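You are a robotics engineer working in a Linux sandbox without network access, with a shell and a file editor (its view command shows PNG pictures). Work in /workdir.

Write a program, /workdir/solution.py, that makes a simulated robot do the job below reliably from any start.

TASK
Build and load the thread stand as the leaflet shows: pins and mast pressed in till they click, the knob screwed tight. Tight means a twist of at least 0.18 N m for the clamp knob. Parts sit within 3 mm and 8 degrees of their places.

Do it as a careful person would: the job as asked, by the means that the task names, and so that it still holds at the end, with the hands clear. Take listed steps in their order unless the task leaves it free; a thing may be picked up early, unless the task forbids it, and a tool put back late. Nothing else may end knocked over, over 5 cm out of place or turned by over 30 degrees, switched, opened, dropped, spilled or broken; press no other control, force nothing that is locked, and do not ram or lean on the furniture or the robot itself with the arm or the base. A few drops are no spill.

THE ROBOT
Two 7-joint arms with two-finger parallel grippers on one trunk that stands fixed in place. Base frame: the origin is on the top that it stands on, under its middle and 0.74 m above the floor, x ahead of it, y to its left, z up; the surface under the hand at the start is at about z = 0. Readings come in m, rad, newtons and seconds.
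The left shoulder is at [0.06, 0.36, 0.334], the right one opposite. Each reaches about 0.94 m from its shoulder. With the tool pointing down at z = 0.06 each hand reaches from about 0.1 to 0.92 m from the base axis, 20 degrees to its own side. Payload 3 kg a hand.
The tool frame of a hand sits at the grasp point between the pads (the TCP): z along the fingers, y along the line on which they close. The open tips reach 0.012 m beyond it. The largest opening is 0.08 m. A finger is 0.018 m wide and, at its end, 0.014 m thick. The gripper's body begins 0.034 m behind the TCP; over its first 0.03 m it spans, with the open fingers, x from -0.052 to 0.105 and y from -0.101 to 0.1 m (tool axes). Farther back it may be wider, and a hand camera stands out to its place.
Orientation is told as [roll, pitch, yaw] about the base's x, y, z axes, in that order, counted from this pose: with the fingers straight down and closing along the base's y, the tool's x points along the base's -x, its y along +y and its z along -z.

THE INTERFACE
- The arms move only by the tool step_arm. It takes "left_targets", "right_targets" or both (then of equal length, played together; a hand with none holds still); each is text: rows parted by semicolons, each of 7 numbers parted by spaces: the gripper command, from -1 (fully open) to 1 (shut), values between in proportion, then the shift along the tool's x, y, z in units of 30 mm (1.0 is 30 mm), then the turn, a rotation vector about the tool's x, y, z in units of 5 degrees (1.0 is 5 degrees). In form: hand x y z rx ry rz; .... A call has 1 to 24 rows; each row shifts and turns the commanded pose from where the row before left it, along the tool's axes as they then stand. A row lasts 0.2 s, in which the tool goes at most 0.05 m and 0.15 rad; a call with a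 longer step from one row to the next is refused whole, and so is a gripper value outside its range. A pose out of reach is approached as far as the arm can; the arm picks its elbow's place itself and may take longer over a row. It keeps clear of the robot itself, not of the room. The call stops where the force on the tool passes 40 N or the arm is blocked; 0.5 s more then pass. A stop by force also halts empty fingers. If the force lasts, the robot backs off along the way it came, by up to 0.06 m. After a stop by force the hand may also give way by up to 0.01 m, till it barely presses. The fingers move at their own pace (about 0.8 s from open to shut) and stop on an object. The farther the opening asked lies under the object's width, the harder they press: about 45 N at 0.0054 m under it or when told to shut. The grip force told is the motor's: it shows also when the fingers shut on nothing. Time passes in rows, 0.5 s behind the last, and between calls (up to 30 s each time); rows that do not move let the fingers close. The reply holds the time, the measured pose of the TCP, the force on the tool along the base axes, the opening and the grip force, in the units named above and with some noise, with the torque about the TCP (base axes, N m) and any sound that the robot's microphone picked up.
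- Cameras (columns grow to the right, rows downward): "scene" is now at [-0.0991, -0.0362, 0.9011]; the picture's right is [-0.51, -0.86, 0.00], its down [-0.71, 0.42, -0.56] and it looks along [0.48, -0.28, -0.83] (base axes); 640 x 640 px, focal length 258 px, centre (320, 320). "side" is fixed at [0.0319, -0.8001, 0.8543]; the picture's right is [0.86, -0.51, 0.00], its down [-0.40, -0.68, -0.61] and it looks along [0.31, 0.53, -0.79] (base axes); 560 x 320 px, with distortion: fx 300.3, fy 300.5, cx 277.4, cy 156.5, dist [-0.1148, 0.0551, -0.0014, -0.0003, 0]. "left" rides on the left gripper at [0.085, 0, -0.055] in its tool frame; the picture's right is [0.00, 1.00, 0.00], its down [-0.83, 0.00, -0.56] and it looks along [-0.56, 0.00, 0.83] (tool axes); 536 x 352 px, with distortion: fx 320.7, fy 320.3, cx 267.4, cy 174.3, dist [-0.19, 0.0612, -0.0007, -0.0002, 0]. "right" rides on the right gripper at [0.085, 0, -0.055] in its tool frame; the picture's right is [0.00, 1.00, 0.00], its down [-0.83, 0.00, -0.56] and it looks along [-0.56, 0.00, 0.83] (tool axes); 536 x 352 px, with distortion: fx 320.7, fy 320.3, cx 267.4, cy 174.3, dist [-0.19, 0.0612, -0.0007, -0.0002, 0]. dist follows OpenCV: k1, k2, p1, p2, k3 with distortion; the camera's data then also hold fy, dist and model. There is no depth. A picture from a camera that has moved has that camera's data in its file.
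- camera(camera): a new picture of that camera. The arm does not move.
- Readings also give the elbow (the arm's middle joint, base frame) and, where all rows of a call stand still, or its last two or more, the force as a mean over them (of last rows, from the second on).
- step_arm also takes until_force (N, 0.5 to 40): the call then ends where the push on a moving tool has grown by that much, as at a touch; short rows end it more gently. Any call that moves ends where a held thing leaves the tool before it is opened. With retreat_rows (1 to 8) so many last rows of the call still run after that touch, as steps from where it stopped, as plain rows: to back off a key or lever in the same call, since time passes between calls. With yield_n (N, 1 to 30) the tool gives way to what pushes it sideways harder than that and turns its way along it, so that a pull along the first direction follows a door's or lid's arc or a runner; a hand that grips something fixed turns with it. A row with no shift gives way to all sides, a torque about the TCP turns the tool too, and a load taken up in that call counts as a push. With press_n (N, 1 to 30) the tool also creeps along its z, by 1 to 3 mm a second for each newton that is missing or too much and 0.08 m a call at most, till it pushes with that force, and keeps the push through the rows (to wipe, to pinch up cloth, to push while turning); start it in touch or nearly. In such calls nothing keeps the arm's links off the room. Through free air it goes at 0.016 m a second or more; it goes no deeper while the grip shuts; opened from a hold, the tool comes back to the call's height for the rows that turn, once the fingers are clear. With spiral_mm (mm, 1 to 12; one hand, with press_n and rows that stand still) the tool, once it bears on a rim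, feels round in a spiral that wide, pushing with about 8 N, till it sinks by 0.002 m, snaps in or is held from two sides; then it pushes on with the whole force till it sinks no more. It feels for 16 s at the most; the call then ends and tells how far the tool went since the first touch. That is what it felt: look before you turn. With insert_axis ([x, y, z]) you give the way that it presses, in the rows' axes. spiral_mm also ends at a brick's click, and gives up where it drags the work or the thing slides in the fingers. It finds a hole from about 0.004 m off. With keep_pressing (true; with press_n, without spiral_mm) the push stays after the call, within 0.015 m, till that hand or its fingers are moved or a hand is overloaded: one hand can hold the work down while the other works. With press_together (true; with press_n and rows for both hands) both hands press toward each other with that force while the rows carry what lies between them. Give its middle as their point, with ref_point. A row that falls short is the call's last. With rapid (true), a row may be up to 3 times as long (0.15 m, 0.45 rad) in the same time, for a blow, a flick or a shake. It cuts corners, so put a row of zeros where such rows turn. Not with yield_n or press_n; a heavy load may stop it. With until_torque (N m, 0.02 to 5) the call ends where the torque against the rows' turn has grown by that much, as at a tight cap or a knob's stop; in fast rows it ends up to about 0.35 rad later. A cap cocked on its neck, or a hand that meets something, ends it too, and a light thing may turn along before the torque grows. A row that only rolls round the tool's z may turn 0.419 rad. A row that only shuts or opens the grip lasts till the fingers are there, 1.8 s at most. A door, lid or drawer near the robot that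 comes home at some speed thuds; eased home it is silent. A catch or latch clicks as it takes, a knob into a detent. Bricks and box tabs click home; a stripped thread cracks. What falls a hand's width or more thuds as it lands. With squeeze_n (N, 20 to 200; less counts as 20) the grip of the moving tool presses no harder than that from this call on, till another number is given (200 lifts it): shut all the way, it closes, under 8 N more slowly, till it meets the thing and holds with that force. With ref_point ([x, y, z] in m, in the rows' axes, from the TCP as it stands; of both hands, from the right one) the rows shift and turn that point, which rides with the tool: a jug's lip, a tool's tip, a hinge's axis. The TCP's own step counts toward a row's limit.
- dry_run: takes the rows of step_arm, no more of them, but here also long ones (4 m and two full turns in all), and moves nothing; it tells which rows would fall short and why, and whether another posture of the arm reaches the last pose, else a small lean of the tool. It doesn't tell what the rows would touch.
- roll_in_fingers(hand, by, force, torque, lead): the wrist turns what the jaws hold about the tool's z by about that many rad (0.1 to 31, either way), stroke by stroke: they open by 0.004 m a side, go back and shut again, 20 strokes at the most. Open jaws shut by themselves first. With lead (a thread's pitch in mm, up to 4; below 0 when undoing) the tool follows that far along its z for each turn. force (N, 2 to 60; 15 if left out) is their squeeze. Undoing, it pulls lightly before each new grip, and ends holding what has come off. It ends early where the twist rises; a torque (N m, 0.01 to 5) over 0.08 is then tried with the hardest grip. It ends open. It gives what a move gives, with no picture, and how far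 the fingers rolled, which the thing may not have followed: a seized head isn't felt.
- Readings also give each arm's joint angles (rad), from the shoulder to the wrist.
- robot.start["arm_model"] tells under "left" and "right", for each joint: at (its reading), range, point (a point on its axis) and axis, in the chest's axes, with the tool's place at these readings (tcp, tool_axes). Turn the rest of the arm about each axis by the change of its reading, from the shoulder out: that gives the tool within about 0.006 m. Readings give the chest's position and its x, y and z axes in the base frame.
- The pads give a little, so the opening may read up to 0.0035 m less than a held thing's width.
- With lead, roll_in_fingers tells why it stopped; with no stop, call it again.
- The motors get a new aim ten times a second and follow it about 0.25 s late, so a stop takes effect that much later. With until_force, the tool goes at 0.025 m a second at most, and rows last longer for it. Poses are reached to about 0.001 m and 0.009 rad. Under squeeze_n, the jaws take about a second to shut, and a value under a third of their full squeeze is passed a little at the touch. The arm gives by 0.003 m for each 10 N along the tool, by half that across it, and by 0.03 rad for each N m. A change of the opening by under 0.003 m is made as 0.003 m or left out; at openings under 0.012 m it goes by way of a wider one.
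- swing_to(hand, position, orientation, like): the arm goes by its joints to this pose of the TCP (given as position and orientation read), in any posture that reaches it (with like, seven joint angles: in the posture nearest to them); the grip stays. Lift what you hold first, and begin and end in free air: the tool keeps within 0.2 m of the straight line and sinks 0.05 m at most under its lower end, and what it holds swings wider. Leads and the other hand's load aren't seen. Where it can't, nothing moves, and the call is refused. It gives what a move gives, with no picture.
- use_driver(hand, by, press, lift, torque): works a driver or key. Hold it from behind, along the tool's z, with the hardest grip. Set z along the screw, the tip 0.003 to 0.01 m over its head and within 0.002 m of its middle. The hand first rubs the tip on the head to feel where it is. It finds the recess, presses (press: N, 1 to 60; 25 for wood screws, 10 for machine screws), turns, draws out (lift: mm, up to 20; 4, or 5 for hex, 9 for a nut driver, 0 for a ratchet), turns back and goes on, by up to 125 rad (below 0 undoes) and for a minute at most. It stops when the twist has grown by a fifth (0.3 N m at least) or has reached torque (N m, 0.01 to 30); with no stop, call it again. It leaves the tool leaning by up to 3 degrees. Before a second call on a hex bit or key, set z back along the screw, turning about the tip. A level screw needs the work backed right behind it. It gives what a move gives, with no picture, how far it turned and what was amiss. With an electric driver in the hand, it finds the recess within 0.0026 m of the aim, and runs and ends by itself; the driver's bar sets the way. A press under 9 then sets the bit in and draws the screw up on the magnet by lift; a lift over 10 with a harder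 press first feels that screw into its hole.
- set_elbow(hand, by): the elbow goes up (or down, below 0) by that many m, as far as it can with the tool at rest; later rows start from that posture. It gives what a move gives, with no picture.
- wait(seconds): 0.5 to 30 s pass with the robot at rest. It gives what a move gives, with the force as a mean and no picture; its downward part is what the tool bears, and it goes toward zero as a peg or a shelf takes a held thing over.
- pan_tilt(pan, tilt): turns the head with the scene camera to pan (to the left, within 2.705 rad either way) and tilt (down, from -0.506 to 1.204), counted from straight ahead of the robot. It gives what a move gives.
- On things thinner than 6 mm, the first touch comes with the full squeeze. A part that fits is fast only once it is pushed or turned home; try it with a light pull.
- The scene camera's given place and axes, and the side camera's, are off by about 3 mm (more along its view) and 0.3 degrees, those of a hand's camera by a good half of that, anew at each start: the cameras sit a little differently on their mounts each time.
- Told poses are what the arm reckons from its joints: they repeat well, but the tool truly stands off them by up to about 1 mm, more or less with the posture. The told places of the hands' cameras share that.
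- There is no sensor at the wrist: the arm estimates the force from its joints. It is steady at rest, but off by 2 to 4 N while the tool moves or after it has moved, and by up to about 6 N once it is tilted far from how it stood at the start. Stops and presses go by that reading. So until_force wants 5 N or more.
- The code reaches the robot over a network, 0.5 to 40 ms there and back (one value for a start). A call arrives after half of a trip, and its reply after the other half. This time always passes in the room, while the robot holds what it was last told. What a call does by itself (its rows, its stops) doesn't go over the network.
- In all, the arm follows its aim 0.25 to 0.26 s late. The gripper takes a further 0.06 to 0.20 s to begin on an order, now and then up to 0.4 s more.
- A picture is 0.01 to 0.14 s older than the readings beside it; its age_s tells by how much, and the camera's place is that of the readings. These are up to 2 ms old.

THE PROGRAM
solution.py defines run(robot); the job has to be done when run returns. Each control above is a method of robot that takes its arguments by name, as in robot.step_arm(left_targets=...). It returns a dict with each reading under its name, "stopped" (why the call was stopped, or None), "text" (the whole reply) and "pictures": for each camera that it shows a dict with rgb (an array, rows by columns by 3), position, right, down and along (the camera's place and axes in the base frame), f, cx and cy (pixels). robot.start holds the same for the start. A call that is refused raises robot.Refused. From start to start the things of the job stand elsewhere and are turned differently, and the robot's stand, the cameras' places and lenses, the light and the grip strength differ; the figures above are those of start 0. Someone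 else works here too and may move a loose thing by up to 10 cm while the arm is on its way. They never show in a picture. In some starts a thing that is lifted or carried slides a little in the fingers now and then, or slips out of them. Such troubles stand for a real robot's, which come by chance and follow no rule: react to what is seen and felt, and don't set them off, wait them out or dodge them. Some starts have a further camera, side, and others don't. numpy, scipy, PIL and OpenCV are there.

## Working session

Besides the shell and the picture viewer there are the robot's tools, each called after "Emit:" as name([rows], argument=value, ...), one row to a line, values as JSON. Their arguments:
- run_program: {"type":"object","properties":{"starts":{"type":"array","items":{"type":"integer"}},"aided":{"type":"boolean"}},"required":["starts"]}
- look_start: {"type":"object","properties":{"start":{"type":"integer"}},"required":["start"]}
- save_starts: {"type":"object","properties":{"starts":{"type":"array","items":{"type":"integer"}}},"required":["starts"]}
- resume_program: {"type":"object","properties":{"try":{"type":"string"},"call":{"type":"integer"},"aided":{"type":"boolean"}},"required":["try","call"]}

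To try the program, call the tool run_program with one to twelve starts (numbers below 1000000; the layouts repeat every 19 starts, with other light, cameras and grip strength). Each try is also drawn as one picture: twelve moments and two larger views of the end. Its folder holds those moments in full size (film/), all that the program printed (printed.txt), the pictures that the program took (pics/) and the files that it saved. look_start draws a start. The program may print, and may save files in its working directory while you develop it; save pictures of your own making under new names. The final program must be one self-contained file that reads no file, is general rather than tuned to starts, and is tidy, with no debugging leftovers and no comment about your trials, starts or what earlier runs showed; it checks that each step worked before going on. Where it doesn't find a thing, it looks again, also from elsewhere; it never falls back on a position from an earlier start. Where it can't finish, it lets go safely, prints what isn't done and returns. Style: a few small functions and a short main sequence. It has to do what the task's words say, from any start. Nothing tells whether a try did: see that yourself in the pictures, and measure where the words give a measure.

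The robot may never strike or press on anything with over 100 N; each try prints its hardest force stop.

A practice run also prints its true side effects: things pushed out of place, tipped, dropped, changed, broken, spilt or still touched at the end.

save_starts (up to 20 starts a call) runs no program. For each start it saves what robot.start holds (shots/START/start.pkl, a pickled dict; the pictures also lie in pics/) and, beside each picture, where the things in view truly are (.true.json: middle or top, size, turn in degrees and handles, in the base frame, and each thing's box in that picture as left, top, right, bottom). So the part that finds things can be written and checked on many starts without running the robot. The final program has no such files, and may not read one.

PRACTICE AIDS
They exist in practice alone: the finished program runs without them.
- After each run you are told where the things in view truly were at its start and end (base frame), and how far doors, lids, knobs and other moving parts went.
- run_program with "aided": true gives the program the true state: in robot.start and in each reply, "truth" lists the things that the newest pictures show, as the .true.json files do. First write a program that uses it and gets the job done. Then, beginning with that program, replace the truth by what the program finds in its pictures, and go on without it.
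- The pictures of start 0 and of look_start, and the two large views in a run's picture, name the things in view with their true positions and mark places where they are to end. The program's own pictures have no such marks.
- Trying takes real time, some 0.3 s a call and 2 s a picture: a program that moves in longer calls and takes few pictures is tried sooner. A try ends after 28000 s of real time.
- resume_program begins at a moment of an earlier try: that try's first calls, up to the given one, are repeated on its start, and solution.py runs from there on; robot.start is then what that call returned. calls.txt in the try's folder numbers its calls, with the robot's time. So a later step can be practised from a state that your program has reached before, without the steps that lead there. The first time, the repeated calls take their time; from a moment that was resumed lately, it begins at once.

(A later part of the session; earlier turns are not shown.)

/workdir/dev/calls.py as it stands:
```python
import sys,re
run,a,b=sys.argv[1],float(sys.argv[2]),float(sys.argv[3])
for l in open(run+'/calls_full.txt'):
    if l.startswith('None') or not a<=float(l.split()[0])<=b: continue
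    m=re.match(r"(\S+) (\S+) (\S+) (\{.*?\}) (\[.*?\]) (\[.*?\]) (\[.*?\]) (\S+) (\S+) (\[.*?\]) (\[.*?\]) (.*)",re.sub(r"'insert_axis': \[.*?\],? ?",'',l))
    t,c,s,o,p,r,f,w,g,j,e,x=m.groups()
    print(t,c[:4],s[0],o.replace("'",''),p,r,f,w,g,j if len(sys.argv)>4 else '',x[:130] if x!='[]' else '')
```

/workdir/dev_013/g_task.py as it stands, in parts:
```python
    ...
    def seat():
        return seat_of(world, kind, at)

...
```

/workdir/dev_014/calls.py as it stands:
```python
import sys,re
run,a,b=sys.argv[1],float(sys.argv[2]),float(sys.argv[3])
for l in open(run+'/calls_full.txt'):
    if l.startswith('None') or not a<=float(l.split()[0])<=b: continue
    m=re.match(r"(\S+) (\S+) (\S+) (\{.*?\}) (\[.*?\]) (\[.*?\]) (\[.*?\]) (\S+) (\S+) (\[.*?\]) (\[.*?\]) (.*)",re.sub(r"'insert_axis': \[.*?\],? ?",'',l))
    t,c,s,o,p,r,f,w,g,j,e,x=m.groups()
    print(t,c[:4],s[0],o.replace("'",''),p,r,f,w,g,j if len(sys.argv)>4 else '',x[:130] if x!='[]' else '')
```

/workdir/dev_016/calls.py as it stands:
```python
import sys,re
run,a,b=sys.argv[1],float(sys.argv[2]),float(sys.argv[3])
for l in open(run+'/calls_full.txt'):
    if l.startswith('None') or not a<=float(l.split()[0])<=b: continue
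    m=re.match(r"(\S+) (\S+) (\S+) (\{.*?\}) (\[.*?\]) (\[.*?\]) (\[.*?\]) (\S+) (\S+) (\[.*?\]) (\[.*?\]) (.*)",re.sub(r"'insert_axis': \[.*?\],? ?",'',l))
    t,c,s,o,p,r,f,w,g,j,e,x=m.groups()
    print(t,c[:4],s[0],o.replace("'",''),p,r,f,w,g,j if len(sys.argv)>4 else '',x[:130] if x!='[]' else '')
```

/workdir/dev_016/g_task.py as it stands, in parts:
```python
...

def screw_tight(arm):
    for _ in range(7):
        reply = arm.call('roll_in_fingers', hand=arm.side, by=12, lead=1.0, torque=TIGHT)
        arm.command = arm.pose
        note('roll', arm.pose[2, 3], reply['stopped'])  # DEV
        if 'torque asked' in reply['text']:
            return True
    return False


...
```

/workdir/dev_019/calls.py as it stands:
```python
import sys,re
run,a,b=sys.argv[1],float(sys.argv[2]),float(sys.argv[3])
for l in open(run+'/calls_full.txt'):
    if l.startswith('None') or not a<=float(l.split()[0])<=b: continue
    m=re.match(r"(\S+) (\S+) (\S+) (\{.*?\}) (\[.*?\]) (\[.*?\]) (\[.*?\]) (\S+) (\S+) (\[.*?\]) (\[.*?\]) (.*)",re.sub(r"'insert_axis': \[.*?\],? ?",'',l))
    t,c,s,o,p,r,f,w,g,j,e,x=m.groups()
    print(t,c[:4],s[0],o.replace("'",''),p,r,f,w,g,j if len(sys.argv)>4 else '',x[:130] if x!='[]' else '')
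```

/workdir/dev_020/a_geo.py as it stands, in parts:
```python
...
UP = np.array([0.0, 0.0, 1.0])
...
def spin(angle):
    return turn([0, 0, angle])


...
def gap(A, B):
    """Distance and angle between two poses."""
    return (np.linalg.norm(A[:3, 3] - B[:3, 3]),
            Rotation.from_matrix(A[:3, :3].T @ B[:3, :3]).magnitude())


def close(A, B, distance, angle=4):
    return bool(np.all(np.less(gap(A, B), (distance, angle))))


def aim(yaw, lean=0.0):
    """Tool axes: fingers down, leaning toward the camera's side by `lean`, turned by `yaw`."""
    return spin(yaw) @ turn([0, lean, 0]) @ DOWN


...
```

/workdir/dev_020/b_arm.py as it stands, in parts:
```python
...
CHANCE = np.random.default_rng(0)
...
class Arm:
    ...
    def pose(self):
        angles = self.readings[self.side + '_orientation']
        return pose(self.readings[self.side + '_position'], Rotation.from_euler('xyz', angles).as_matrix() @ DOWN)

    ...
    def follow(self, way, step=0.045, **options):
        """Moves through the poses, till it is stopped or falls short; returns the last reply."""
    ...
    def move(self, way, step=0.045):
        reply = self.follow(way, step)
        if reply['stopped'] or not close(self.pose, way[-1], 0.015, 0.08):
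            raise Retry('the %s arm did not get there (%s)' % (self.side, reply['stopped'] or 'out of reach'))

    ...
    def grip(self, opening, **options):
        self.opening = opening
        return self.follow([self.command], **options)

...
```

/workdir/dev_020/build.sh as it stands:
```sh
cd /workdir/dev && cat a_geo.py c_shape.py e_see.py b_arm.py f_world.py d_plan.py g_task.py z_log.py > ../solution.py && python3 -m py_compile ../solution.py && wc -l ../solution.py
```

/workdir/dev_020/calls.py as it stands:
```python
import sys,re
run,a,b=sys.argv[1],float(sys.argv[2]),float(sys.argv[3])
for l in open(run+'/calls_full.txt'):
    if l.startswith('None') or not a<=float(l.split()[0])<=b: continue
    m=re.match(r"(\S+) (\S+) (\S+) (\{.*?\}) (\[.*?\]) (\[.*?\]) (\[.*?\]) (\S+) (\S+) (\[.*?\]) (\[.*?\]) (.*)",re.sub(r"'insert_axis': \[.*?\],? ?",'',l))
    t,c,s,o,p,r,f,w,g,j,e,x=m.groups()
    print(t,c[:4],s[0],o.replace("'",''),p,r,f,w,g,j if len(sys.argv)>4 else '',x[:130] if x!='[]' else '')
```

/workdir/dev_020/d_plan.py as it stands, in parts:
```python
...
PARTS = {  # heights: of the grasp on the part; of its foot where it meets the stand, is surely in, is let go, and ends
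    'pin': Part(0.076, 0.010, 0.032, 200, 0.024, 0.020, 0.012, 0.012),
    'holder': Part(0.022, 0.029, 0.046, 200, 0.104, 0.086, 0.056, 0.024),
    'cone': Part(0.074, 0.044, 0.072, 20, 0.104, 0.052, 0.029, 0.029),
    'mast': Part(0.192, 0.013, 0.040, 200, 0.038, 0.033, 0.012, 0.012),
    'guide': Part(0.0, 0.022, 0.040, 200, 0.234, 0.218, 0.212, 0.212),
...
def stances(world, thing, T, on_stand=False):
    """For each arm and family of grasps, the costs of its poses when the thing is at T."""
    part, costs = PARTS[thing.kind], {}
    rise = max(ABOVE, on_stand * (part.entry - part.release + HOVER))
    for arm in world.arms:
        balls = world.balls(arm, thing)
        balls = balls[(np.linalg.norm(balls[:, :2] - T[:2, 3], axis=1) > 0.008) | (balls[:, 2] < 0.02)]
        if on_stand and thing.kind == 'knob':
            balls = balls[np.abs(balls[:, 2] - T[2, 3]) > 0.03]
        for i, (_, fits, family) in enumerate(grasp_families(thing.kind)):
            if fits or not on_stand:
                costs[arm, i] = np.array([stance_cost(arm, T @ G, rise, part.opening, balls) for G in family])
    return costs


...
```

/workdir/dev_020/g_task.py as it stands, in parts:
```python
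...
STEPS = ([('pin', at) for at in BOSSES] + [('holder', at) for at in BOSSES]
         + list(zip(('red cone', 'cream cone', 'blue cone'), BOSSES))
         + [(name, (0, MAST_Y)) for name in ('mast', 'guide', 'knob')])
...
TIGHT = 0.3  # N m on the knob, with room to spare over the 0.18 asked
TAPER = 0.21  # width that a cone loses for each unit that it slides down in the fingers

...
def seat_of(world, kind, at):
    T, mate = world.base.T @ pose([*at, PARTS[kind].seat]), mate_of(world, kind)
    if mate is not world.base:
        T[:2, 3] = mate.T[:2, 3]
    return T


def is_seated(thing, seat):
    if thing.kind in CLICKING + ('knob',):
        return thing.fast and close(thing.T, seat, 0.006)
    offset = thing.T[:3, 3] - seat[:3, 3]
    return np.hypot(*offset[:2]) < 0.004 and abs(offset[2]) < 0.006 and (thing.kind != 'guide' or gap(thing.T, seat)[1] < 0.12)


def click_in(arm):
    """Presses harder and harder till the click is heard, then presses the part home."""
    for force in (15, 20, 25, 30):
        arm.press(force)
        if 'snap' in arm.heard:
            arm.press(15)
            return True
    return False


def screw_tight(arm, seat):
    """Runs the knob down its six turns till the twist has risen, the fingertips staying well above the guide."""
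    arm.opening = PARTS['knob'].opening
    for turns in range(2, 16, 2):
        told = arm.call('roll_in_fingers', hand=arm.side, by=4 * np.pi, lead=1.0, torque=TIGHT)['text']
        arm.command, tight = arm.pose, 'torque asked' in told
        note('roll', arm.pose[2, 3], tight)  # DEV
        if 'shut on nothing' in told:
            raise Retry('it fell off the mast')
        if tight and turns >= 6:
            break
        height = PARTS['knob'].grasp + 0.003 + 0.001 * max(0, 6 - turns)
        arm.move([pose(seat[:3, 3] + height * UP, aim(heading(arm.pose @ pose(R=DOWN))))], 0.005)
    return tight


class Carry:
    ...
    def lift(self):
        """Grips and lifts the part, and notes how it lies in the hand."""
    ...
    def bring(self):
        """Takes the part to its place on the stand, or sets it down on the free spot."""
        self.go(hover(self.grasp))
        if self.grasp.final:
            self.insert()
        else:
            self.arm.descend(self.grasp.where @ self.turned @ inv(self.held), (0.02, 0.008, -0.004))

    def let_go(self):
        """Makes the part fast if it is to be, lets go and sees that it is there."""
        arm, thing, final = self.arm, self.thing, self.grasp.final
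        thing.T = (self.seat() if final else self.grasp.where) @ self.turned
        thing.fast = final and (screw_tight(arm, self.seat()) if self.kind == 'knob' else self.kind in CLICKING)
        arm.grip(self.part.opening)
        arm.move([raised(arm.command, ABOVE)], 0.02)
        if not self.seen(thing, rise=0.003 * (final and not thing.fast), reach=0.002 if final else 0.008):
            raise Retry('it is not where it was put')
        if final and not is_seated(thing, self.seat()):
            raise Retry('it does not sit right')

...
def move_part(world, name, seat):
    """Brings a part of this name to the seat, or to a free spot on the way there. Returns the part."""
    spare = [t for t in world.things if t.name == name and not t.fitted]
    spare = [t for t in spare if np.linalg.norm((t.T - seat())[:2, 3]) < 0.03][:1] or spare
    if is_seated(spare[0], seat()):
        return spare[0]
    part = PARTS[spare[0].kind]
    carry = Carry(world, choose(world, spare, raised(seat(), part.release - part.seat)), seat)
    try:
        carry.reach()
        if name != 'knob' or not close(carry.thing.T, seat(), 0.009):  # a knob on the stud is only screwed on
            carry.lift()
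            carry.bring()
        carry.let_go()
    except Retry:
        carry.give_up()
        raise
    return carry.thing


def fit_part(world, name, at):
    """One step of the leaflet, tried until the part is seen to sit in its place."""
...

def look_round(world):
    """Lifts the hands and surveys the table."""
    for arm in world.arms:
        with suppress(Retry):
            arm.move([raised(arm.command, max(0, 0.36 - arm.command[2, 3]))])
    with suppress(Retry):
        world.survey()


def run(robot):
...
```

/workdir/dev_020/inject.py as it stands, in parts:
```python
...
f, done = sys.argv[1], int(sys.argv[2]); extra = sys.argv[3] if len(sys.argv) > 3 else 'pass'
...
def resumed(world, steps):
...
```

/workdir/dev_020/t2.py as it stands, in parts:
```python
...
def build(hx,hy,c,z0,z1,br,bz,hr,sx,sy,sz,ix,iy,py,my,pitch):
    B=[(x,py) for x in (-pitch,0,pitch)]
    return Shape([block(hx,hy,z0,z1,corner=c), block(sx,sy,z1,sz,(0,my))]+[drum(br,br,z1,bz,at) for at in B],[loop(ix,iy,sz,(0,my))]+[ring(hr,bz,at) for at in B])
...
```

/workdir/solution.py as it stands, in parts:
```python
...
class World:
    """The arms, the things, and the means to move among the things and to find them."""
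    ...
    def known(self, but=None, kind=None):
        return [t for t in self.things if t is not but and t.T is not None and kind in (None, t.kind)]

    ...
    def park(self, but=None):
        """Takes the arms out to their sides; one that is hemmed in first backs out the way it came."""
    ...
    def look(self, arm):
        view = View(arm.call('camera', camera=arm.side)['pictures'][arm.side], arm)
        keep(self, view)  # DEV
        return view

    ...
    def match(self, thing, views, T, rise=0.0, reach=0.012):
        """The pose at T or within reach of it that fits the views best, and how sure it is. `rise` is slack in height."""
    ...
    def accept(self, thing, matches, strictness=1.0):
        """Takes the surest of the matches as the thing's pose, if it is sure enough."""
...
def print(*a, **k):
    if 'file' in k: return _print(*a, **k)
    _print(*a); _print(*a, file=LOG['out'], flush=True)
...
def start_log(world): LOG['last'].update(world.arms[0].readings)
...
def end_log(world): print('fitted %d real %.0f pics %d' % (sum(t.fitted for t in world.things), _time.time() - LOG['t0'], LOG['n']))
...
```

```bash
cd /workdir; for r in 023_start1009 024_start1006; do cat runs/$r/solution.py | cut -c1-200; cut -c1-170 runs/$r/printed.txt | head -20; done; grep -n -E "roll_in|camera" runs/027_start2002/calls.txt | tail -8; python dev/calls.py runs/027_start2002 535 730 | cut -c1-200
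```

```text
"""Builds and loads the thread stand: pins, holders, cones (red, cream, blue), mast, guide, knob.

The things are found by fitting models of their edges to the pictures of the hand cameras. For each part the easiest
grasp with a free way is chosen; the part is put in by touch and checked by eye, ear or twist. After any trouble the hand
is freed, the table is surveyed again and the step is tried anew.

Poses are 4 x 4 matrices in the base frame. A thing's frame lies in the middle of its foot. Units: m, rad, N.
"""
from collections import namedtuple
from contextlib import suppress
from functools import lru_cache, partial
from itertools import islice

import cv2
import numpy as np
from scipy.spatial.distance import cdist
from scipy.spatial.transform import Rotation

# ---------------------------------------------------------------- geometry

UP = np.array([0.0, 0.0, 1.0])
DOWN = np.diag([-1.0, 1.0, -1.0])  # the tool's axes at orientation zero


class Retry(Exception):
    """A step went wrong in a way that a fresh look and another go may cure."""


def unit(v):
    return v / np.maximum(np.linalg.norm(v, axis=-1, keepdims=True), 1e-12)


def turn(vector):
    return Rotation.from_rotvec(vector).as_matrix()


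def spin(angle):
    return turn([0, 0, angle])


def wrap(angle):
    return (angle + np.pi) % (2 * np.pi) - np.pi


def pose(p=(0, 0, 0), R=np.eye(3)):
    T = np.eye(4)
    T[:3, :3], T[:3, 3] = R, p
    return T


def inv(T):
    return np.linalg.inv(T)


def apply(T, points):
    return np.asarray(points) @ T[:3, :3].T + T[:3, 3]


def raised(T, by):
    return pose(T[:3, 3] + by * UP, T[:3, :3])


def heading(T):
    return np.arctan2(T[1, 0], T[0, 0])


def gap(A, B):
    """Distance and angle between two poses."""
    return (np.linalg.norm(A[:3, 3] - B[:3, 3]),
            Rotation.from_matrix(A[:3, :3].T @ B[:3, :3]).magnitude())


def close(A, B, distance, angle=4):
    return bool(np.all(np.less(gap(A, B), (distance, angle))))


def aim(yaw, lean=0.0):
    """Tool axes: fingers down, leaning toward the camera's side by `lean`, turned by `yaw`."""
    return spin(yaw) @ turn([0, lean, 0]) @ DOWN


def beads(a, b, radius, pitch=0.01):
    """A row of balls (x, y, z, radius) from a to b."""
    n = int(np.ceil(np.linalg.norm(np.subtract(b, a)) / pitch)) + 1
    return np.c_[np.linspace(a, b, n), np.linspace(*np.broadcast_to(radius, 2), n)]


def bead_ring(radius, z, size):
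    a = np.arange(16) * np.pi / 8
    return np.c_[radius * np.cos(a), radius * np.sin(a), np.full(16, z), np.full(16, size)]


def bead_frame(hx, hy, z, size):
    c = [(hx, hy, z), (-hx, hy, z), (-hx, -hy, z), (hx, -hy, z)]
    return np.vstack([beads(c[i - 1], c[i], size, 2 * size) for i in range(4)])


def moved(T, balls):
    return np.c_[apply(T, balls[:, :3]), balls[:, 3]]


# ---------------------------------------------------------------- arms

HAND = np.array([  # boxes in the tool frame: x from, x to, y from, y to, z from, z to
    [-0.023, 0.023, -0.102, 0.102, -0.060, -0.034], [-0.032, 0.032, -0.104, 0.104, -0.160, -0.055],
    [-0.053, -0.03, -0.020, 0.020, -0.085, -0.045], [0.078, 0.116, -0.018, 0.018, -0.088, -0.048],
    [0.030, 0.085, -0.010, 0.010, -0.105, -0.068], [-0.05, 0.05, -0.05, 0.05, -0.300, -0.105]])
CAMERA_AT, CAMERA_ALONG = np.array([0.085, 0, -0.055]), np.array([-0.5628, 0, 0.8266])
WRIST = 0.21  # from the TCP back to the wrist
SLIDE = 0.018  # how far a load may slide down in the fingers
CHANCE = np.random.default_rng(0)


def hand_boxes(opening):
    """Middles and half sizes of the hand's boxes, the four of the fingers last."""
    h = opening / 2
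    fingers = np.array([[-0.009, 0.009, h, h + 0.014, -0.012, 0.012],
                        [-0.011, 0.011, h + 0.003, h + 0.027, -0.036, -0.012]])
    boxes = np.vstack([HAND, fingers, fingers[:, [0, 1, 3, 2, 4, 5]] * [1, 1, -1, -1, 1, 1]])
    return (boxes[:, 1::2] + boxes[:, ::2]) / 2, (boxes[:, 1::2] - boxes[:, ::2]) / 2


def apart(a, b):
    """Least distance between two sets of balls."""
    return (cdist(a[:, :3], b[:, :3]) - a[:, 3:] - b[:, 3]).min(initial=1)


class Arm:
    """One arm: its readings, the pose and opening last commanded, and how its camera sits on the hand."""

    def __init__(self, robot, readings, side):
        self.robot, self.readings, self.side = robot, readings, side
        self.sign = 1 if side == 'left' else -1
        model = robot.start['arm_model'][side]
        self.shoulder = np.add(robot.start['chest position'], model['point'][0])
        self.opening, self.command, self.mount, self.heard = 0.08, self.pose, np.eye(4), ''

    def call(self, control, **arguments):
        try:
            reply = getattr(self.robot, control)(**arguments)
        except self.robot.Refused as refusal:
            raise Retry(str(refusal)) from refusal
        self.readings.update(reply)
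        self.heard += reply['text']
        log_call(self, control, arguments, reply)  # DEV
        return reply

    @property
    def pose(self):
        angles = self.readings[self.side + '_orientation']
        return pose(self.readings[self.side + '_position'], Rotation.from_euler('xyz', angles).as_matrix() @ DOWN)

    @property
    def width(self):
        return self.readings[self.side + '_gripper_width']

    @property
    def holds(self):
        return self.width > 0.004 and self.readings[self.side + '_gripper_force'] > 5

    def polar(self, T):
        """A pose as the arm feels it: the wrist's bearing and radius, height, twist and tilt."""
        wrist = apply(T, [0, 0, -WRIST]) - self.shoulder
        bearing = np.arctan2(wrist[1], wrist[0])
        _, _, z, w = Rotation.from_matrix(T[:3, :3] @ DOWN).as_quat()
        yaw = 2 * np.arctan2(z, w)
        tilt = Rotation.from_matrix(spin(-yaw) @ T[:3, :3] @ DOWN).as_rotvec()
        twist = wrap(yaw - bearing + self.sign * np.pi / 4)
        return np.array([bearing, np.hypot(*wrist[:2]), T[2, 3], twist, tilt[0], tilt[1]])

    def from_polar(self, v):
        R = spin(v[3] + v[0] - self.sign * np.pi / 4) @ turn([v[4], v[5], 0]) @ DOWN
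        xy = self.shoulder[:2] + v[1] * np.array([np.cos(v[0]), np.sin(v[0])]) + WRIST * R[:2, 2]
        return pose([*xy, v[2]], R)

    def strain(self, T):
        """0 for an easy pose, 1 or more for one at the limits of the arm."""
        _, radius, _, twist, tx, ty = self.polar(T)
        wrist = apply(T, [0, 0, -WRIST]) - self.shoulder
        folded = np.hypot(radius - 0.088, max(0, wrist[2] - 0.04))
        return max(0, (0.245 - folded) / 0.07, (0.27 - radius) / 0.065, (np.linalg.norm(wrist) - 0.68) / 0.11,
                   (abs(twist) - 1.9) / 0.85, (np.hypot(tx, ty) - 0.65) / 0.4)

    def forearm(self, T):
        """Balls round the wrist and forearm, the elbow being up."""
        wrist, z = apply(T, [0, 0, -WRIST]), T[:3, 2]
        side = unit(np.cross(UP, wrist - self.shoulder))
        wrist = wrist - 0.088 * unit(np.cross(z, side))
        span = min(np.linalg.norm(wrist - self.shoulder), 0.71)
        along, out = (span ** 2 - 0.0476) / (2 * span), unit(wrist - self.shoulder)
        elbow = self.shoulder + along * out + np.sqrt(max(0.1067 - along ** 2, 0)) * np.cross(out, side)
        return np.vstack([beads(wrist + s * side, elbow + s * side, 0.06, 0.06) for s in (-0.04, 0.04)])

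    def clearance(self, T, opening, balls, load=None):
        """Least distance from the arm at T, and from the balls of its load, to the table and the room's balls."""
        middle, half = hand_boxes(opening)
        near = balls[np.linalg.norm(balls[:, :3] - apply(T, [0, 0, -0.1]), axis=1) < 0.3]
        tall = balls[(balls[:, 2] > 0.07) & (np.linalg.norm(balls[:, :2] - self.shoulder[:2], axis=1) > 0.01)]
        local = (near[:, :3] - T[:3, 3]) @ T[:3, :3]
        hand = np.linalg.norm(np.maximum(np.abs(local[:, None] - middle) - half, 0), axis=2) - near[:, 3:]
        lowest = (apply(T, middle)[:, 2] - half @ np.abs(T[2, :3]))[:len(HAND)].min() - 0.005
        return min(hand.min(initial=1), lowest, apart(self.forearm(T), tall), 1 if load is None else apart(moved(T, load), balls))

    def sweep(self, corners, pitch):
        """Poses from the first corner through the others, round the shoulder, the wrist twisting the way that it can."""
        for A, B in zip(corners, corners[1:]):
            a, b = self.polar(A), self.polar(B)
            n = int(max(gap(A, B)[0], np.abs(b - a)[3:].max() / 4) / pitch) + 1
            yield from map(self.from_polar, np.linspace(a, b, n + 1)[1:])

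    def winding(self, A, B):
        """Corners between A and B, drawn at random: up, out and higher, over, in and down."""
        z = CHANCE.uniform(0.15, 0.46)
        top, brink = (raised(T, CHANCE.uniform(0, max(0, z - T[2, 3]))) for T in (A, B))
        bends = [v * [1, 1, 0, 1, *[CHANCE.random()] * 2] + [CHANCE.normal(0, 0.15), CHANCE.uniform(-0.06, 0.14), z, 0, 0, 0]
                 for v in map(self.polar, (A, B))]
        return [top, *map(self.from_polar, bends), brink]

    def ways(self, A, B, balls, opening, load, margin):
        """Corners of ways from A to B that are free even if the load should slide down: the lowest plain one, then others."""
        def clear(corners, room):
            return all(self.strain(T) < limit and self.clearance(T, opening, balls, load) > room for T in self.sweep(corners, 0.03))

        def free(way):
            return (clear(way[-1:] * 2, margin) and clear(way[:1] + way, margin)
                    and clear([A, way[0]], start) and clear([way[-1], B], end))

        load = None if load is None else np.vstack([load, load - [*SLIDE * A[2, :3], 0]])
        start, end = (min(margin / 3, self.clearance(T, opening, balls, load) - 0.003) for T in (A, B))
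        limit = max(1, self.strain(A), self.strain(B)) + 0.05
        plain = ([raised(T, z - T[2, 3]) for T in (A, B)] for z in np.arange(max(A[2, 3], B[2, 3]), 0.48, 0.02))
        yield from islice(filter(free, plain), 1)
        yield from filter(free, (self.winding(A, B) for _ in range(300)))

    def rows(self, way, step, angle):
        """The rows that lead through the poses, each with the pose at its end."""
        grip, A = np.clip(1 - self.opening / 0.04, -1, 1), self.command
        for B in way:
            shift, vector = B[:3, 3] - A[:3, 3], Rotation.from_matrix(A[:3, :3].T @ B[:3, :3]).as_rotvec()
            n = int(max(np.linalg.norm(shift) / step, np.linalg.norm(vector) / angle)) + 1
            for _ in range(n):
                row = ' '.join('%.5f' % v for v in (grip, *shift @ A[:3, :3] / n / 0.03, *np.degrees(vector) / n / 5))
                A = pose(A[:3, 3] + shift / n, A[:3, :3] @ turn(vector / n))
                yield row, A

    def reaches(self, corners):
        """Whether the robot's own dry run finds the way through the corners in reach and clear of itself."""
        ways = (list(self.sweep([self.command] + corners, 0.06 * 1.3 ** k)) for k in range(20))
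        rows = self.rows(next(way for way in ways if len(way) <= 24), 2.0, 3.2)
        try:
            reply = self.robot.dry_run(**{self.side + '_targets': ';'.join(row for row, _ in rows)})
        except self.robot.Refused:
            note('refused')  # DEV
            return False
        note('dry', self.side, reply['text'][:150]) if 'short' in reply['text'] else 0  # DEV
        return 'short' not in reply['text']

    def follow(self, way, step=0.045, **options):
        """Moves through the poses, till it is stopped or falls short; returns the last reply."""
        rows = list(self.rows(way, step, 0.14))
        for i in range(0, len(rows), 24):
            texts, poses = zip(*rows[i:i + 24])
            reply = self.call('step_arm', **{self.side + '_targets': ';'.join(texts)}, **options)
            if reply['stopped'] or not close(self.pose, poses[-1], 0.015, 0.08):
                break
        self.command = poses[-1]
        if 'measured one' in reply['text'] or not close(self.pose, self.command, 1, 0.03):
            self.command = self.pose
        elif reply['stopped'] or 'press_n' in options or not close(self.pose, self.command, 0.005):
            self.command = pose(self.pose[:3, 3], self.command[:3, :3])
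        if 'left the tool' in (reply['stopped'] or ''):
            raise Retry('it slipped out of the fingers')
        return reply

    def move(self, way, step=0.045):
        reply = self.follow(way, step)
        if reply['stopped'] or not close(self.pose, way[-1], 0.015, 0.08):
            raise Retry('the %s arm did not get there (%s)' % (self.side, reply['stopped'] or 'out of reach'))

    def descend(self, T, heights, force=6, tip=(0, 0, 0), step=0.005):
        """Comes down through these heights over T till it bears on something, each step taking out the last one's error
        at the point `tip` of the tool's frame."""
        for goal in (raised(T, height) for height in heights):
            if self.follow([goal], step, until_force=force)['stopped']:
                break
            error = apply(self.pose, tip) - apply(goal, tip)
            steps_log(error)  # DEV
            self.command = pose(goal[:3, 3] + error, goal[:3, :3])
        self.command = pose(self.pose[:3, 3], self.command[:3, :3])

    def grip(self, opening, **options):
        self.opening = opening
        return self.follow([self.command], **options)

    def press(self, force, **options):
        """Presses straight down."""
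        return self.follow([self.command] * 5, press_n=force, insert_axis=list(-self.command[2, :3]), **options)

def note(*a): print(*a)
def log_call(*a): pass
def run(robot):
    r=dict(robot.start); side='right' if abs(r['right_position'][1])<.5 else 'left'
    arm=Arm(robot,r,side); arm.opening=0.05; xy=arm.pose[:2,3]
    def show(tag,text=''):
        t={x['name']:x for x in robot.camera(camera=side)['truth']}
        print(tag, r[side+'_position'], r[side+'_orientation'], r[side+'_force'], r[side+'_gripper_width'], [(n[-5:],t[n]['yaw'],t[n]['centre']) for n in ('thread guide','guide mast','clamp knob') if 
    show('start')
    for turns in range(2,16,2):
        text=arm.call('roll_in_fingers', hand=side, by=4*np.pi, lead=1.0, torque=.3)['text']; arm.command=arm.pose; show('roll',text)
        if 'torque asked' in text: break
        arm.move([pose([*xy, .224+.019+.001*max(0,6-turns)], aim(heading(arm.pose @ pose(R=DOWN))))], 0.005); show('move')
    arm.grip(.05); show('open')
    arm.move([raised(arm.command,.06)],.02); show('up')
start [0.3587, -0.0146, 0.2465] [0.002, -0.011, 1.718] [-0.9, 0.5, 3.0] 0.0293 [('guide', -37.0, [0.341, -0.038, 0.218]), (' mast', -36.0, [0.358, -0.014, 0.123]), (' kno
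roll [0.3582, -0.0132, 0.2431] [0.0, 0.014, -1.43] [-0.8, 0.0, 0.8] 0.0453 [('guide', -37.0, [0.341, -0.038, 0.218]), (' mast', -36.0, [0.358, -0.014, 0.123]), (' knob', 
move [0.3582, -0.0141, 0.2472] [0.005, -0.002, -1.429] [-0.1, -0.1, 0.6] 0.0504 [('guide', -37.0, [0.341, -0.038, 0.218]), (' mast', -36.0, [0.358, -0.014, 0.123]), (' kn
roll [0.3584, -0.013, 0.2446] [-0.002, -0.007, -1.442] [-0.2, 1.1, 1.8] 0.0453 [('guide', -31.0, [0.343, -0.04, 0.218]), (' mast', -36.0, [0.358, -0.014, 0.123]), (' knob
< truncated lines 318-443 >
...es[:, 1::2] - boxes[:, ::2]) / 2


def apart(a, b):
    """Least distance between two sets of balls."""
    return (cdist(a[:, :3], b[:, :3]) - a[:, 3:] - b[:, 3]).min(initial=1)


class Arm:
    """One arm: its readings, the pose and opening last commanded, and how its camera sits on the hand."""

    def __init__(self, robot, readings, side):
        self.robot, self.readings, self.side = robot, readings, side
        self.sign = 1 if side == 'left' else -1
        model = robot.start['arm_model'][side]
        self.shoulder = np.add(robot.start['chest position'], model['point'][0])
        self.opening, self.command, self.mount, self.heard = 0.08, self.pose, np.eye(4), ''

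    def call(self, control, **arguments):
        try:
            reply = getattr(self.robot, control)(**arguments)
        except self.robot.Refused as refusal:
            raise Retry(str(refusal)) from refusal
        self.readings.update(reply)
        self.heard += reply['text']
        log_call(self, control, arguments, reply)  # DEV
        return reply

    @property
    def pose(self):
        angles = self.readings[self.side + '_orientation']
        return pose(self.readings[self.side + '_position'], Rotation.from_euler('xyz', angles).as_matrix() @ DOWN)

    @property
    def width(self):
        return self.readings[self.side + '_gripper_width']

    @property
    def holds(self):
        return self.width > 0.004 and self.readings[self.side + '_gripper_force'] > 5

    def polar(self, T):
        """A pose as the arm feels it: the wrist's bearing and radius, height, twist and tilt."""
        wrist = apply(T, [0, 0, -WRIST]) - self.shoulder
        bearing = np.arctan2(wrist[1], wrist[0])
        _, _, z, w = Rotation.from_matrix(T[:3, :3] @ DOWN).as_quat()
        yaw = 2 * np.arctan2(z, w)
        tilt = Rotation.from_matrix(spin(-yaw) @ T[:3, :3] @ DOWN).as_rotvec()
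        twist = wrap(yaw - bearing + self.sign * np.pi / 4)
        return np.array([bearing, np.hypot(*wrist[:2]), T[2, 3], twist, tilt[0], tilt[1]])

    def from_polar(self, v):
        R = spin(v[3] + v[0] - self.sign * np.pi / 4) @ turn([v[4], v[5], 0]) @ DOWN
        xy = self.shoulder[:2] + v[1] * np.array([np.cos(v[0]), np.sin(v[0])]) + WRIST * R[:2, 2]
        return pose([*xy, v[2]], R)

    def strain(self, T):
        """0 for an easy pose, 1 or more for one at the limits of the arm."""
        _, radius, _, twist, tx, ty = self.polar(T)
        wrist = apply(T, [0, 0, -WRIST]) - self.shoulder
        folded = np.hypot(radius - 0.088, max(0, wrist[2] - 0.04))
        return max(0, (0.245 - folded) / 0.07, (0.27 - radius) / 0.065, (np.linalg.norm(wrist) - 0.68) / 0.11,
                   (abs(twist) - 1.9) / 0.85, (np.hypot(tx, ty) - 0.65) / 0.4)

    def forearm(self, T):
        """Balls round the wrist and forearm, the elbow being up."""
        wrist, z = apply(T, [0, 0, -WRIST]), T[:3, 2]
        side = unit(np.cross(UP, wrist - self.shoulder))
        wrist = wrist - 0.088 * unit(np.cross(z, side))
        span = min(np.linalg.norm(wrist - self.shoulder), 0.71)
        along, out = (span ** 2 - 0.0476) / (2 * span), unit(wrist - self.shoulder)
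        elbow = self.shoulder + along * out + np.sqrt(max(0.1067 - along ** 2, 0)) * np.cross(out, side)
        return np.vstack([beads(wrist + s * side, elbow + s * side, 0.06, 0.06) for s in (-0.04, 0.04)])

    def clearance(self, T, opening, balls, load=None):
        """Least distance from the arm at T, and from the balls of its load, to the table and the room's balls."""
        middle, half = hand_boxes(opening)
        near = balls[np.linalg.norm(balls[:, :3] - apply(T, [0, 0, -0.1]), axis=1) < 0.3]
        tall = balls[(balls[:, 2] > 0.07) & (np.linalg.norm(balls[:, :2] - self.shoulder[:2], axis=1) > 0.01)]
        local = (near[:, :3] - T[:3, 3]) @ T[:3, :3]
        hand = np.linalg.norm(np.maximum(np.abs(local[:, None] - middle) - half, 0), axis=2) - near[:, 3:]
        lowest = (apply(T, middle)[:, 2] - half @ np.abs(T[2, :3]))[:len(HAND)].min() - 0.005
        return min(hand.min(initial=1), lowest, apart(self.forearm(T), tall), 1 if load is None else apart(moved(T, load), balls))

    def sweep(self, corners, pitch):
        """Poses from the first corner through the others, round the shoulder, the wrist twisting the way that it can."""
        for A, B in zip(corners, corners[1:]):
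            a, b = self.polar(A), self.polar(B)
            n = int(max(gap(A, B)[0], np.abs(b - a)[3:].max() / 4) / pitch) + 1
            yield from map(self.from_polar, np.linspace(a, b, n + 1)[1:])

    def winding(self, A, B):
        """Corners between A and B, drawn at random: up, out and higher, over, in and down."""
        z = CHANCE.uniform(0.15, 0.46)
        top, brink = (raised(T, CHANCE.uniform(0, max(0, z - T[2, 3]))) for T in (A, B))
        bends = [v * [1, 1, 0, 1, *[CHANCE.random()] * 2] + [CHANCE.normal(0, 0.15), CHANCE.uniform(-0.06, 0.14), z, 0, 0, 0]
                 for v in map(self.polar, (A, B))]
        return [top, *map(self.from_polar, bends), brink]

    def ways(self, A, B, balls, opening, load, margin):
        """Corners of ways from A to B that are free even if the load should slide down: the lowest plain one, then others."""
        def clear(corners, room):
            return all(self.strain(T) < limit and self.clearance(T, opening, balls, load) > room for T in self.sweep(corners, 0.03))

        def free(way):
            return (clear(way[-1:] * 2, margin) and clear(way[:1] + way, margin)
                    and clear([A, way[0]], start) and clear([way[-1], B], end))

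        load = None if load is None else np.vstack([load, load - [*SLIDE * A[2, :3], 0]])
        start, end = (min(margin / 3, self.clearance(T, opening, balls, load) - 0.003) for T in (A, B))
        limit = max(1, self.strain(A), self.strain(B)) + 0.05
        plain = ([raised(T, z - T[2, 3]) for T in (A, B)] for z in np.arange(max(A[2, 3], B[2, 3]), 0.48, 0.02))
        yield from islice(filter(free, plain), 1)
        yield from filter(free, (self.winding(A, B) for _ in range(300)))

    def rows(self, way, step, angle):
        """The rows that lead through the poses, each with the pose at its end."""
        grip, A = np.clip(1 - self.opening / 0.04, -1, 1), self.command
        for B in way:
            shift, vector = B[:3, 3] - A[:3, 3], Rotation.from_matrix(A[:3, :3].T @ B[:3, :3]).as_rotvec()
            n = int(max(np.linalg.norm(shift) / step, np.linalg.norm(vector) / angle)) + 1
            for _ in range(n):
                row = ' '.join('%.5f' % v for v in (grip, *shift @ A[:3, :3] / n / 0.03, *np.degrees(vector) / n / 5))
                A = pose(A[:3, 3] + shift / n, A[:3, :3] @ turn(vector / n))
                yield row, A

    def reaches(self, corners):
        """Whether the robot's own dry run finds the way through the corners in reach and clear of itself."""
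        ways = (list(self.sweep([self.command] + corners, 0.06 * 1.3 ** k)) for k in range(20))
        rows = self.rows(next(way for way in ways if len(way) <= 24), 2.0, 3.2)
        try:
            reply = self.robot.dry_run(**{self.side + '_targets': ';'.join(row for row, _ in rows)})
        except self.robot.Refused:
            note('refused')  # DEV
            return False
        note('dry', self.side, reply['text'][:150]) if 'short' in reply['text'] else 0  # DEV
        return 'short' not in reply['text']

    def follow(self, way, step=0.045, **options):
        """Moves through the poses, till it is stopped or falls short; returns the last reply."""
        rows = list(self.rows(way, step, 0.14))
        for i in range(0, len(rows), 24):
            texts, poses = zip(*rows[i:i + 24])
            reply = self.call('step_arm', **{self.side + '_targets': ';'.join(texts)}, **options)
            if reply['stopped'] or not close(self.pose, poses[-1], 0.015, 0.08):
                break
        self.command = poses[-1]
        if 'measured one' in reply['text'] or not close(self.pose, self.command, 1, 0.03):
            self.command = self.pose
        elif reply['stopped'] or 'press_n' in options or not close(self.pose, self.command, 0.005):
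            self.command = pose(self.pose[:3, 3], self.command[:3, :3])
        if 'left the tool' in (reply['stopped'] or ''):
            raise Retry('it slipped out of the fingers')
        return reply

    def move(self, way, step=0.045):
        reply = self.follow(way, step)
        if reply['stopped'] or not close(self.pose, way[-1], 0.015, 0.08):
            raise Retry('the %s arm did not get there (%s)' % (self.side, reply['stopped'] or 'out of reach'))

    def descend(self, T, heights, force=6, tip=(0, 0, 0), step=0.005):
        """Comes down through these heights over T till it bears on something, each step taking out the last one's error
        at the point `tip` of the tool's frame."""
        for goal in (raised(T, height) for height in heights):
            if self.follow([goal], step, until_force=force)['stopped']:
                break
            error = apply(self.pose, tip) - apply(goal, tip)
            steps_log(error)  # DEV
            self.command = pose(goal[:3, 3] + error, goal[:3, :3])
        self.command = pose(self.pose[:3, 3], self.command[:3, :3])

    def grip(self, opening, **options):
        self.opening = opening
        return self.follow([self.command], **options)

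    def press(self, force, **options):
        """Presses straight down."""
        return self.follow([self.command] * 5, press_n=force, insert_axis=list(-self.command[2, :3]), **options)

def note(*a): print(*a)
def log_call(*a): pass
def run(robot):
    r=dict(robot.start); side='right' if abs(r['right_position'][1])<.5 else 'left'
    arm=Arm(robot,r,side); arm.opening=0.05; xy=arm.pose[:2,3]
    def show(tag,text=''):
        t={x['name']:x for x in robot.camera(camera=side)['truth']}
        print(tag, r[side+'_position'], r[side+'_orientation'], r[side+'_force'], r[side+'_gripper_width'], [(n[-5:],t[n]['yaw'],t[n]['centre']) for n in ('thread guide','guide mast','clamp knob') if 
    show('start')
    for turns in range(2,16,2):
        text=arm.call('roll_in_fingers', hand=side, by=4*np.pi, lead=1.0, torque=.3)['text']; arm.command=arm.pose; show('roll',text)
        if 'torque asked' in text: break
        arm.move([pose([*xy, .224+.019+.001*max(0,6-turns)], aim(heading(arm.pose @ pose(R=DOWN))))], 0.005); show('move')
    arm.grip(.05); show('open')
    arm.move([raised(arm.command,.06)],.02); show('up')
start [0.2102, -0.0509, 0.246] [0.0, -0.002, 2.019] [0.3, 2.1, -0.8] 0.0291 [('guide', 175.0, [0.213, -0.02, 0.218]), (' mast', -5.0, [0.21, -0.05, 0.123]), (' knob', 27.
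roll [0.2094, -0.0495, 0.2439] [0.004, 0.0, -1.126] [0.3, 0.7, -0.7] 0.0454 [('guide', 177.0, [0.211, -0.02, 0.218]), (' mast', -5.0, [0.21, -0.05, 0.123]), (' knob', 27.
move [0.2108, -0.0507, 0.2468] [-0.004, 0.003, -1.126] [2.2, 1.4, -0.9] 0.0504 [('guide', 177.0, [0.211, -0.02, 0.218]), (' mast', -5.0, [0.21, -0.05, 0.123]), (' knob', 
roll [0.2101, -0.0503, 0.2444] [0.007, -0.002, -1.127] [1.6, 1.2, -1.1] 0.0453 [('guide', 177.0, [0.211, -0.02, 0.218]), (' mast', -5.0, [0.21, -0.05, 0.123]), (' knob', 
move [0.2099, -0.0514, 0.2454] [0.0, 0.004, -1.129] [1.1, -0.5, -0.8] 0.0503 [('guide', 177.0, [0.211, -0.02, 0.218]), (' mast', -5.0, [0.21, -0.05, 0.123]), (' knob', 27
roll [0.2096, -0.0506, 0.2431] [0.002, -0.002, -1.129] [0.7, 1.2, -0.7] 0.0453 [('guide', 177.0, [0.211, -0.02, 0.218]), (' mast', -5.0, [0.21, -0.05, 0.123]), (' knob', 
move [0.2109, -0.0507, 0.2431] [0.0, -0.002, -1.129] [0.7, 0.0, -0.7] 0.0503 [('guide', 177.0, [0.211, -0.02, 0.218]), (' mast', -5.0, [0.21, -0.05, 0.123]), (' knob', 28
roll [0.2101, -0.0508, 0.2425] [0.0, -0.005, 2.098] [0.8, 1.5, -1.2] 0.0453 [('guide', 177.0, [0.211, -0.02, 0.218]), (' mast', -5.0, [0.21, -0.05, 0.123]), (' knob', 11.
open [0.2101, -0.0508, 0.2425] [0.0, -0.005, 2.098] [0.6, 1.7, -1.3] 0.0503 [('guide', 177.0, [0.211, -0.02, 0.218]), (' mast', -5.0, [0.21, -0.05, 0.123]), (' knob', 11.
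up [0.2099, -0.0508, 0.3034] [0.0, -0.005, 2.098] [-0.3, 1.0, 0.1] 0.0503 [('guide', 177.0, [0.211, -0.02, 0.218]), (' mast', -5.0, [0.21, -0.05, 0.123]), (' knob', 11.0,
325:325 504.2 s camera
334:334 521.8 s camera
344:344 536.4 s camera
352:352 602.5 s roll_in_fingers
354:354 656.2 s roll_in_fingers
356:356 709.4 s roll_in_fingers
358:358 724.8 s roll_in_fingers
361:361 727.0 s camera
535.3 step r {} [0.3171, 0.0203, 0.3035] [0.0, 0.009, 1.676] [3.1, -0.4, 0.0] 0.0292 29.8  
536.4 step r {} [0.2898, 0.0488, 0.2836] [0.002, 0.002, 1.885] [2.2, 0.2, 1.5] 0.0292 30.1  
537.7 step r {until_force: 6} [0.2891, 0.0479, 0.2708] [0.002, 0.004, 1.885] [2.8, -1.0, 0.7] 0.0292 30.2  
538.6 step r {until_force: 6} [0.2915, 0.0477, 0.2645] [0.002, 0.006, 1.885] [1.3, -0.9, 1.9] 0.0292 29.8  
539.5 step r {until_force: 6} [0.2916, 0.0481, 0.257] [0.002, 0.006, 1.885] [1.3, -1.3, 1.6] 0.0292 29.9  
540.2 step r {until_force: 6} [0.2904, 0.0478, 0.2523] [0.002, 0.006, 1.885] [1.4, -0.6, 0.6] 0.0292 30.5  
541.3 step r {until_force: 6} [0.2903, 0.0485, 0.2502] [0.002, 0.004, 1.885] [0.7, -0.3, 1.3] 0.0292 30.2  ["stopped in row 3 (right hand): the force on the tool changed by as much as was asked; the c
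542.8 step r {press_n: 8, } [0.2903, 0.0484, 0.2497] [0.001, 0.007, 1.89] [-0.4, -2.4, 10.0] 0.0292 30.0  
550.5 step r {press_n: 8, spiral_mm: 3} [0.294, 0.0482, 0.2459] [0.007, 0.007, 1.887] [1.5, -0.5, 1.3] 0.0292 29.6  ['the right tool went since the first touch: [0.0036, 0.0002, -0.0039]', 'stopped in
602.5 roll r {hand: right, by: 12.566370614359172, lead: 1.0, torque: 0.3} [0.293, 0.0506, 0.2431] [0.016, 0.015, 1.88] [2.0, -0.8, 1.0] 0.0454 0.0  ['fingers rolled: 12.566', 'strokes: 6']
603.7 step r {} [0.291, 0.049, 0.2476] [0.002, 0.002, 1.88] [1.3, 0.4, 0.3] 0.0504 0.2  
656.2 roll r {hand: right, by: 12.566370614359172, lead: 1.0, torque: 0.3} [0.293, 0.0506, 0.2445] [0.002, -0.01, 1.868] [1.5, -1.1, 1.3] 0.0454 0.0  ['fingers rolled: 12.566', 'strokes: 6']
657.4 step r {} [0.2909, 0.0492, 0.2453] [-0.003, 0.002, 1.867] [2.2, -0.4, 1.5] 0.0504 0.0  
709.4 roll r {hand: right, by: 12.566370614359172, lead: 1.0, torque: 0.3} [0.2932, 0.0502, 0.2424] [0.005, 0.009, 1.859] [0.7, 0.5, 1.0] 0.0454 0.1  ['fingers rolled: 12.566', 'strokes: 6']
710.6 step r {} [0.2905, 0.049, 0.2433] [-0.006, 0.004, 1.859] [1.0, -0.5, 0.7] 0.0504 0.0  
724.8 roll r {hand: right, by: 12.566370614359172, lead: 1.0, torque: 0.3} [0.293, 0.0498, 0.243] [-0.002, 0.0, 1.311] [1.6, -1.0, 0.5] 0.0452 0.0  ['fingers rolled: 0.384', 'strokes: 2', 'stopped: th
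725.7 step r {} [0.293, 0.0498, 0.243] [-0.002, 0.0, 1.311] [1.6, -1.0, 0.5] 0.0502 0.1  
727.0 step r {} [0.2929, 0.0497, 0.3034] [0.0, -0.002, 1.311] [1.5, -0.5, -0.2] 0.0502 0.2  
```

```bash
cd /workdir; python - <<'EOF'
def sub(f,a,b,c=1):
    s=open(f).read(); assert s.count(a)>=1,(f,a); open(f,'w').write(s.replace(a,b,c))
sub('dev/b_arm.py','z = CHANCE.uniform(0.15, 0.46)','z = CHANCE.uniform(np.clip(min(A[2, 3], B[2, 3]), 0.15, 0.3), 0.46)')
sub('dev/a_geo.py','from itertools import islice','from itertools import dropwhile, islice')
sub('dev/d_plan.py','''        balls = balls[(np.linalg.norm(balls[:, :2] - T[:2, 3], axis=1) > 0.008) | (balls[:, 2] < 0.02)]
''','''        if thing.kind != 'guide':
            balls = balls[(np.linalg.norm(balls[:, :2] - T[:2, 3], axis=1) > 0.008) | (balls[:, 2] < 0.02)]
''')
g='dev/g_task.py'
sub(g,"gap(thing.T, seat)[1] < 0.12)","gap(thing.T, seat)[1] < SQUARE)")
sub(g,"TAPER = 0.21","SQUARE = 0.07  # the most that the guide may stand askew\nTAPER = 0.21")
sub(g,'''def click_in(arm):''','''def capped(world):
    """Whether the knob is on the mast; lifting it or the guide would then draw the mast out."""
    return close(world.known(kind='knob')[0].T, seat_of(world, *STEPS[-1]), 0.009)


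def click_in(arm):''')
sub(g,"def screw_tight(arm, seat):","def screw_tight(arm):")
sub(g,"screw_tight(arm, self.seat())","screw_tight(arm)")
sub(g,"    arm.opening = PARTS['knob'].opening\n    for turns in range(2, 16, 2):","    knob = PARTS['knob']\n    arm.opening = knob.opening\n    for turns in range(2, 22, 2):")
sub(g,'''        height = PARTS['knob'].grasp + 0.003 + 0.001 * max(0, 6 - turns)
        arm.move([pose(seat[:3, 3] + height * UP, aim(''','''        height = knob.seat + knob.grasp + 0.003 + 0.001 * max(0, 6 - turns)
        arm.move([pose([*arm.pose[:2, 3], height], aim(''')
sub(g,'''    def let_go(self):''','''    def square(self):
        """Turns the guide on the mast, through its play, till it is in line with the base."""
        self.arm.grip(0, squeeze_n=self.part.squeeze)
        self.arm.follow([pose(self.thing.T[:3, 3], self.seat()[:3, :3]) @ self.grasp.pick], 0.002, until_force=10)
        self.arm.grip(self.part.opening)

    def let_go(self):''')
sub(g,'''        if name != 'knob' or not close(carry.thing.T, seat(), 0.009):  # a knob on the stud is only screwed on
            carry.lift()
            carry.bring()
''','''        if not capped(world):
            carry.lift()
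            carry.bring()
        elif name == 'guide':
            carry.square()
''')
s=open(g).read(); i=s.index('def look_round')
s=s[:i]+'''def build(world, steps):
    """Takes the steps in their order, till one fails. Returns those that are not done."""
    return list(dropwhile(lambda step: fit_part(world, *step), steps))


def steps_to_repeat(world):
    """If the guide has turned while the knob was run down, it has to be squared and the knob tightened anew."""
    guide, knob = (world.known(kind=kind)[0] for kind in ('guide', 'knob'))
    views = [world.look(min(world.arms, key=lambda arm: gap(arm.pose, knob.T)[0]))]
    world.accept(guide, [world.match(guide, views, guide.T @ pose(R=spin(yaw)), reach=0.002) for yaw in (-0.09, 0, 0.09)], 0.8)
    if is_seated(guide, seat_of(world, *STEPS[-2])):
        return []
    guide.fitted = knob.fitted = knob.fast = False
    return STEPS[-2:]


'''+s[i:]
i=s.index('def run(robot)')
s=s[:i]+'''def run(robot):
    world = World(robot)
    steps = list(STEPS); start_log(world)  # DEV
    if not resumed(world, steps): look_round(world)  # DEV
    undone = build(world, steps) or build(world, steps_to_repeat(world))  # DEV
    #F look_round(world)
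    #F undone = build(world, STEPS) or build(world, steps_to_repeat(world))
    for arm in world.arms:
        with suppress(Retry):
            world.park(but=arm)
    print('Not done: ' + ', '.join(name for name, _ in undone) if undone else 'The thread stand is built and loaded.')
    end_log(world)  # DEV
'''
open(g,'w').write(s)
EOF
sh dev/build.sh; ls runs/027_start2002/k05*.pkl; python dev/inject.py runs/027_start2002/k050.pkl 12 "named['knob'].fitted = named['knob'].fast = True"; python -m py_compile solution.py
```

```text
1337 ../solution.py
runs/027_start2002/k050.pkl
```

Emit:
resume_program(try="027_start2002", call=361, aided=true)

```text
start 2002: the program ran to its end; ended at 737 s after 5 calls; force stops 0; side effects: none; picture: runs/028_start2002/film.png
truly, at the start (base frame, m): thread stand base middle [0.251, 0.06, 0.019], turned -102.0 degrees; cone holder middle [0.235, 0.286, 0.019], turned -90.0 degrees; red thread cone middle [0.259, 0.378, 0.052], turned -89.0 degrees; cone holder middle [0.307, 0.297, 0.019], turned -90.0 degrees; cream thread cone middle [0.415, 0.374, 0.052], turned -90.0 degrees; cone holder middle [0.416, 0.143, 0.015], turned -135.0 degrees; blue thread cone middle [0.409, 0.289, 0.052], turned -91.0 degrees; thread guide middle [0.274, -0.248, 0.017], turned -19.0 degrees; spool pin middle [0.23, -0.155, 0.05], turned -90.0 degrees; spool pin middle [0.29, -0.155, 0.05], turned -90.0 degrees; spool pin middle [0.35, -0.155, 0.05], turned -90.0 degrees; guide mast middle [0.42, -0.155, 0.115], turned -90.0 degrees; clamp knob middle [0.43, -0.245, 0.013], turned -90.0 degrees; thread stand leaflet middle [0.589, 0.029, 0.133], turned -91.0 degrees; yellow t-shirt middle [0.509, 0.59, 0.002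], its own corners (two of the hem, then the upper outer ends) [[0.326, 0.725, 0.002], [0.327, 0.456, 0.005], [0.596, 0.381, 0.003], [0.596, 0.799, 0.003]], the middle of its top edge [0.67, 0.59, 0.002], 100% lying open; cone tray middle [0.325, 0.33, 0.006], turned -90.0 degrees
truly, at the end (base frame, m): thread stand base middle [0.251, 0.06, 0.019], turned -103.0 degrees; cone holder middle [0.213, -0.02, 0.039], turned -103.0 degrees; red thread cone middle [0.25, 0.149, 0.077], turned -155.0 degrees; cone holder middle [0.232, 0.065, 0.039], turned 34.0 degrees; cream thread cone middle [0.231, 0.066, 0.077], turned -148.0 degrees; cone holder middle [0.25, 0.147, 0.039], turned -162.0 degrees; blue thread cone middle [0.213, -0.019, 0.077], turned -149.0 degrees; thread guide middle [0.264, 0.054, 0.218], turned -98.0 degrees; spool pin middle [0.232, 0.064, 0.058], turned -71.0 degrees; spool pin middle [0.25, 0.147, 0.058], turned -27.0 degrees; spool pin middle [0.213, -0.019, 0.058], turned -87.0 degrees; guide mast middle [0.293, 0.05, 0.123], turned -103.0 degrees; clamp knob middle [0.293, 0.05, 0.233], turned 2.0 degrees
The thread stand is built and loaded.
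fitted 12 real 1264 pics 2
```

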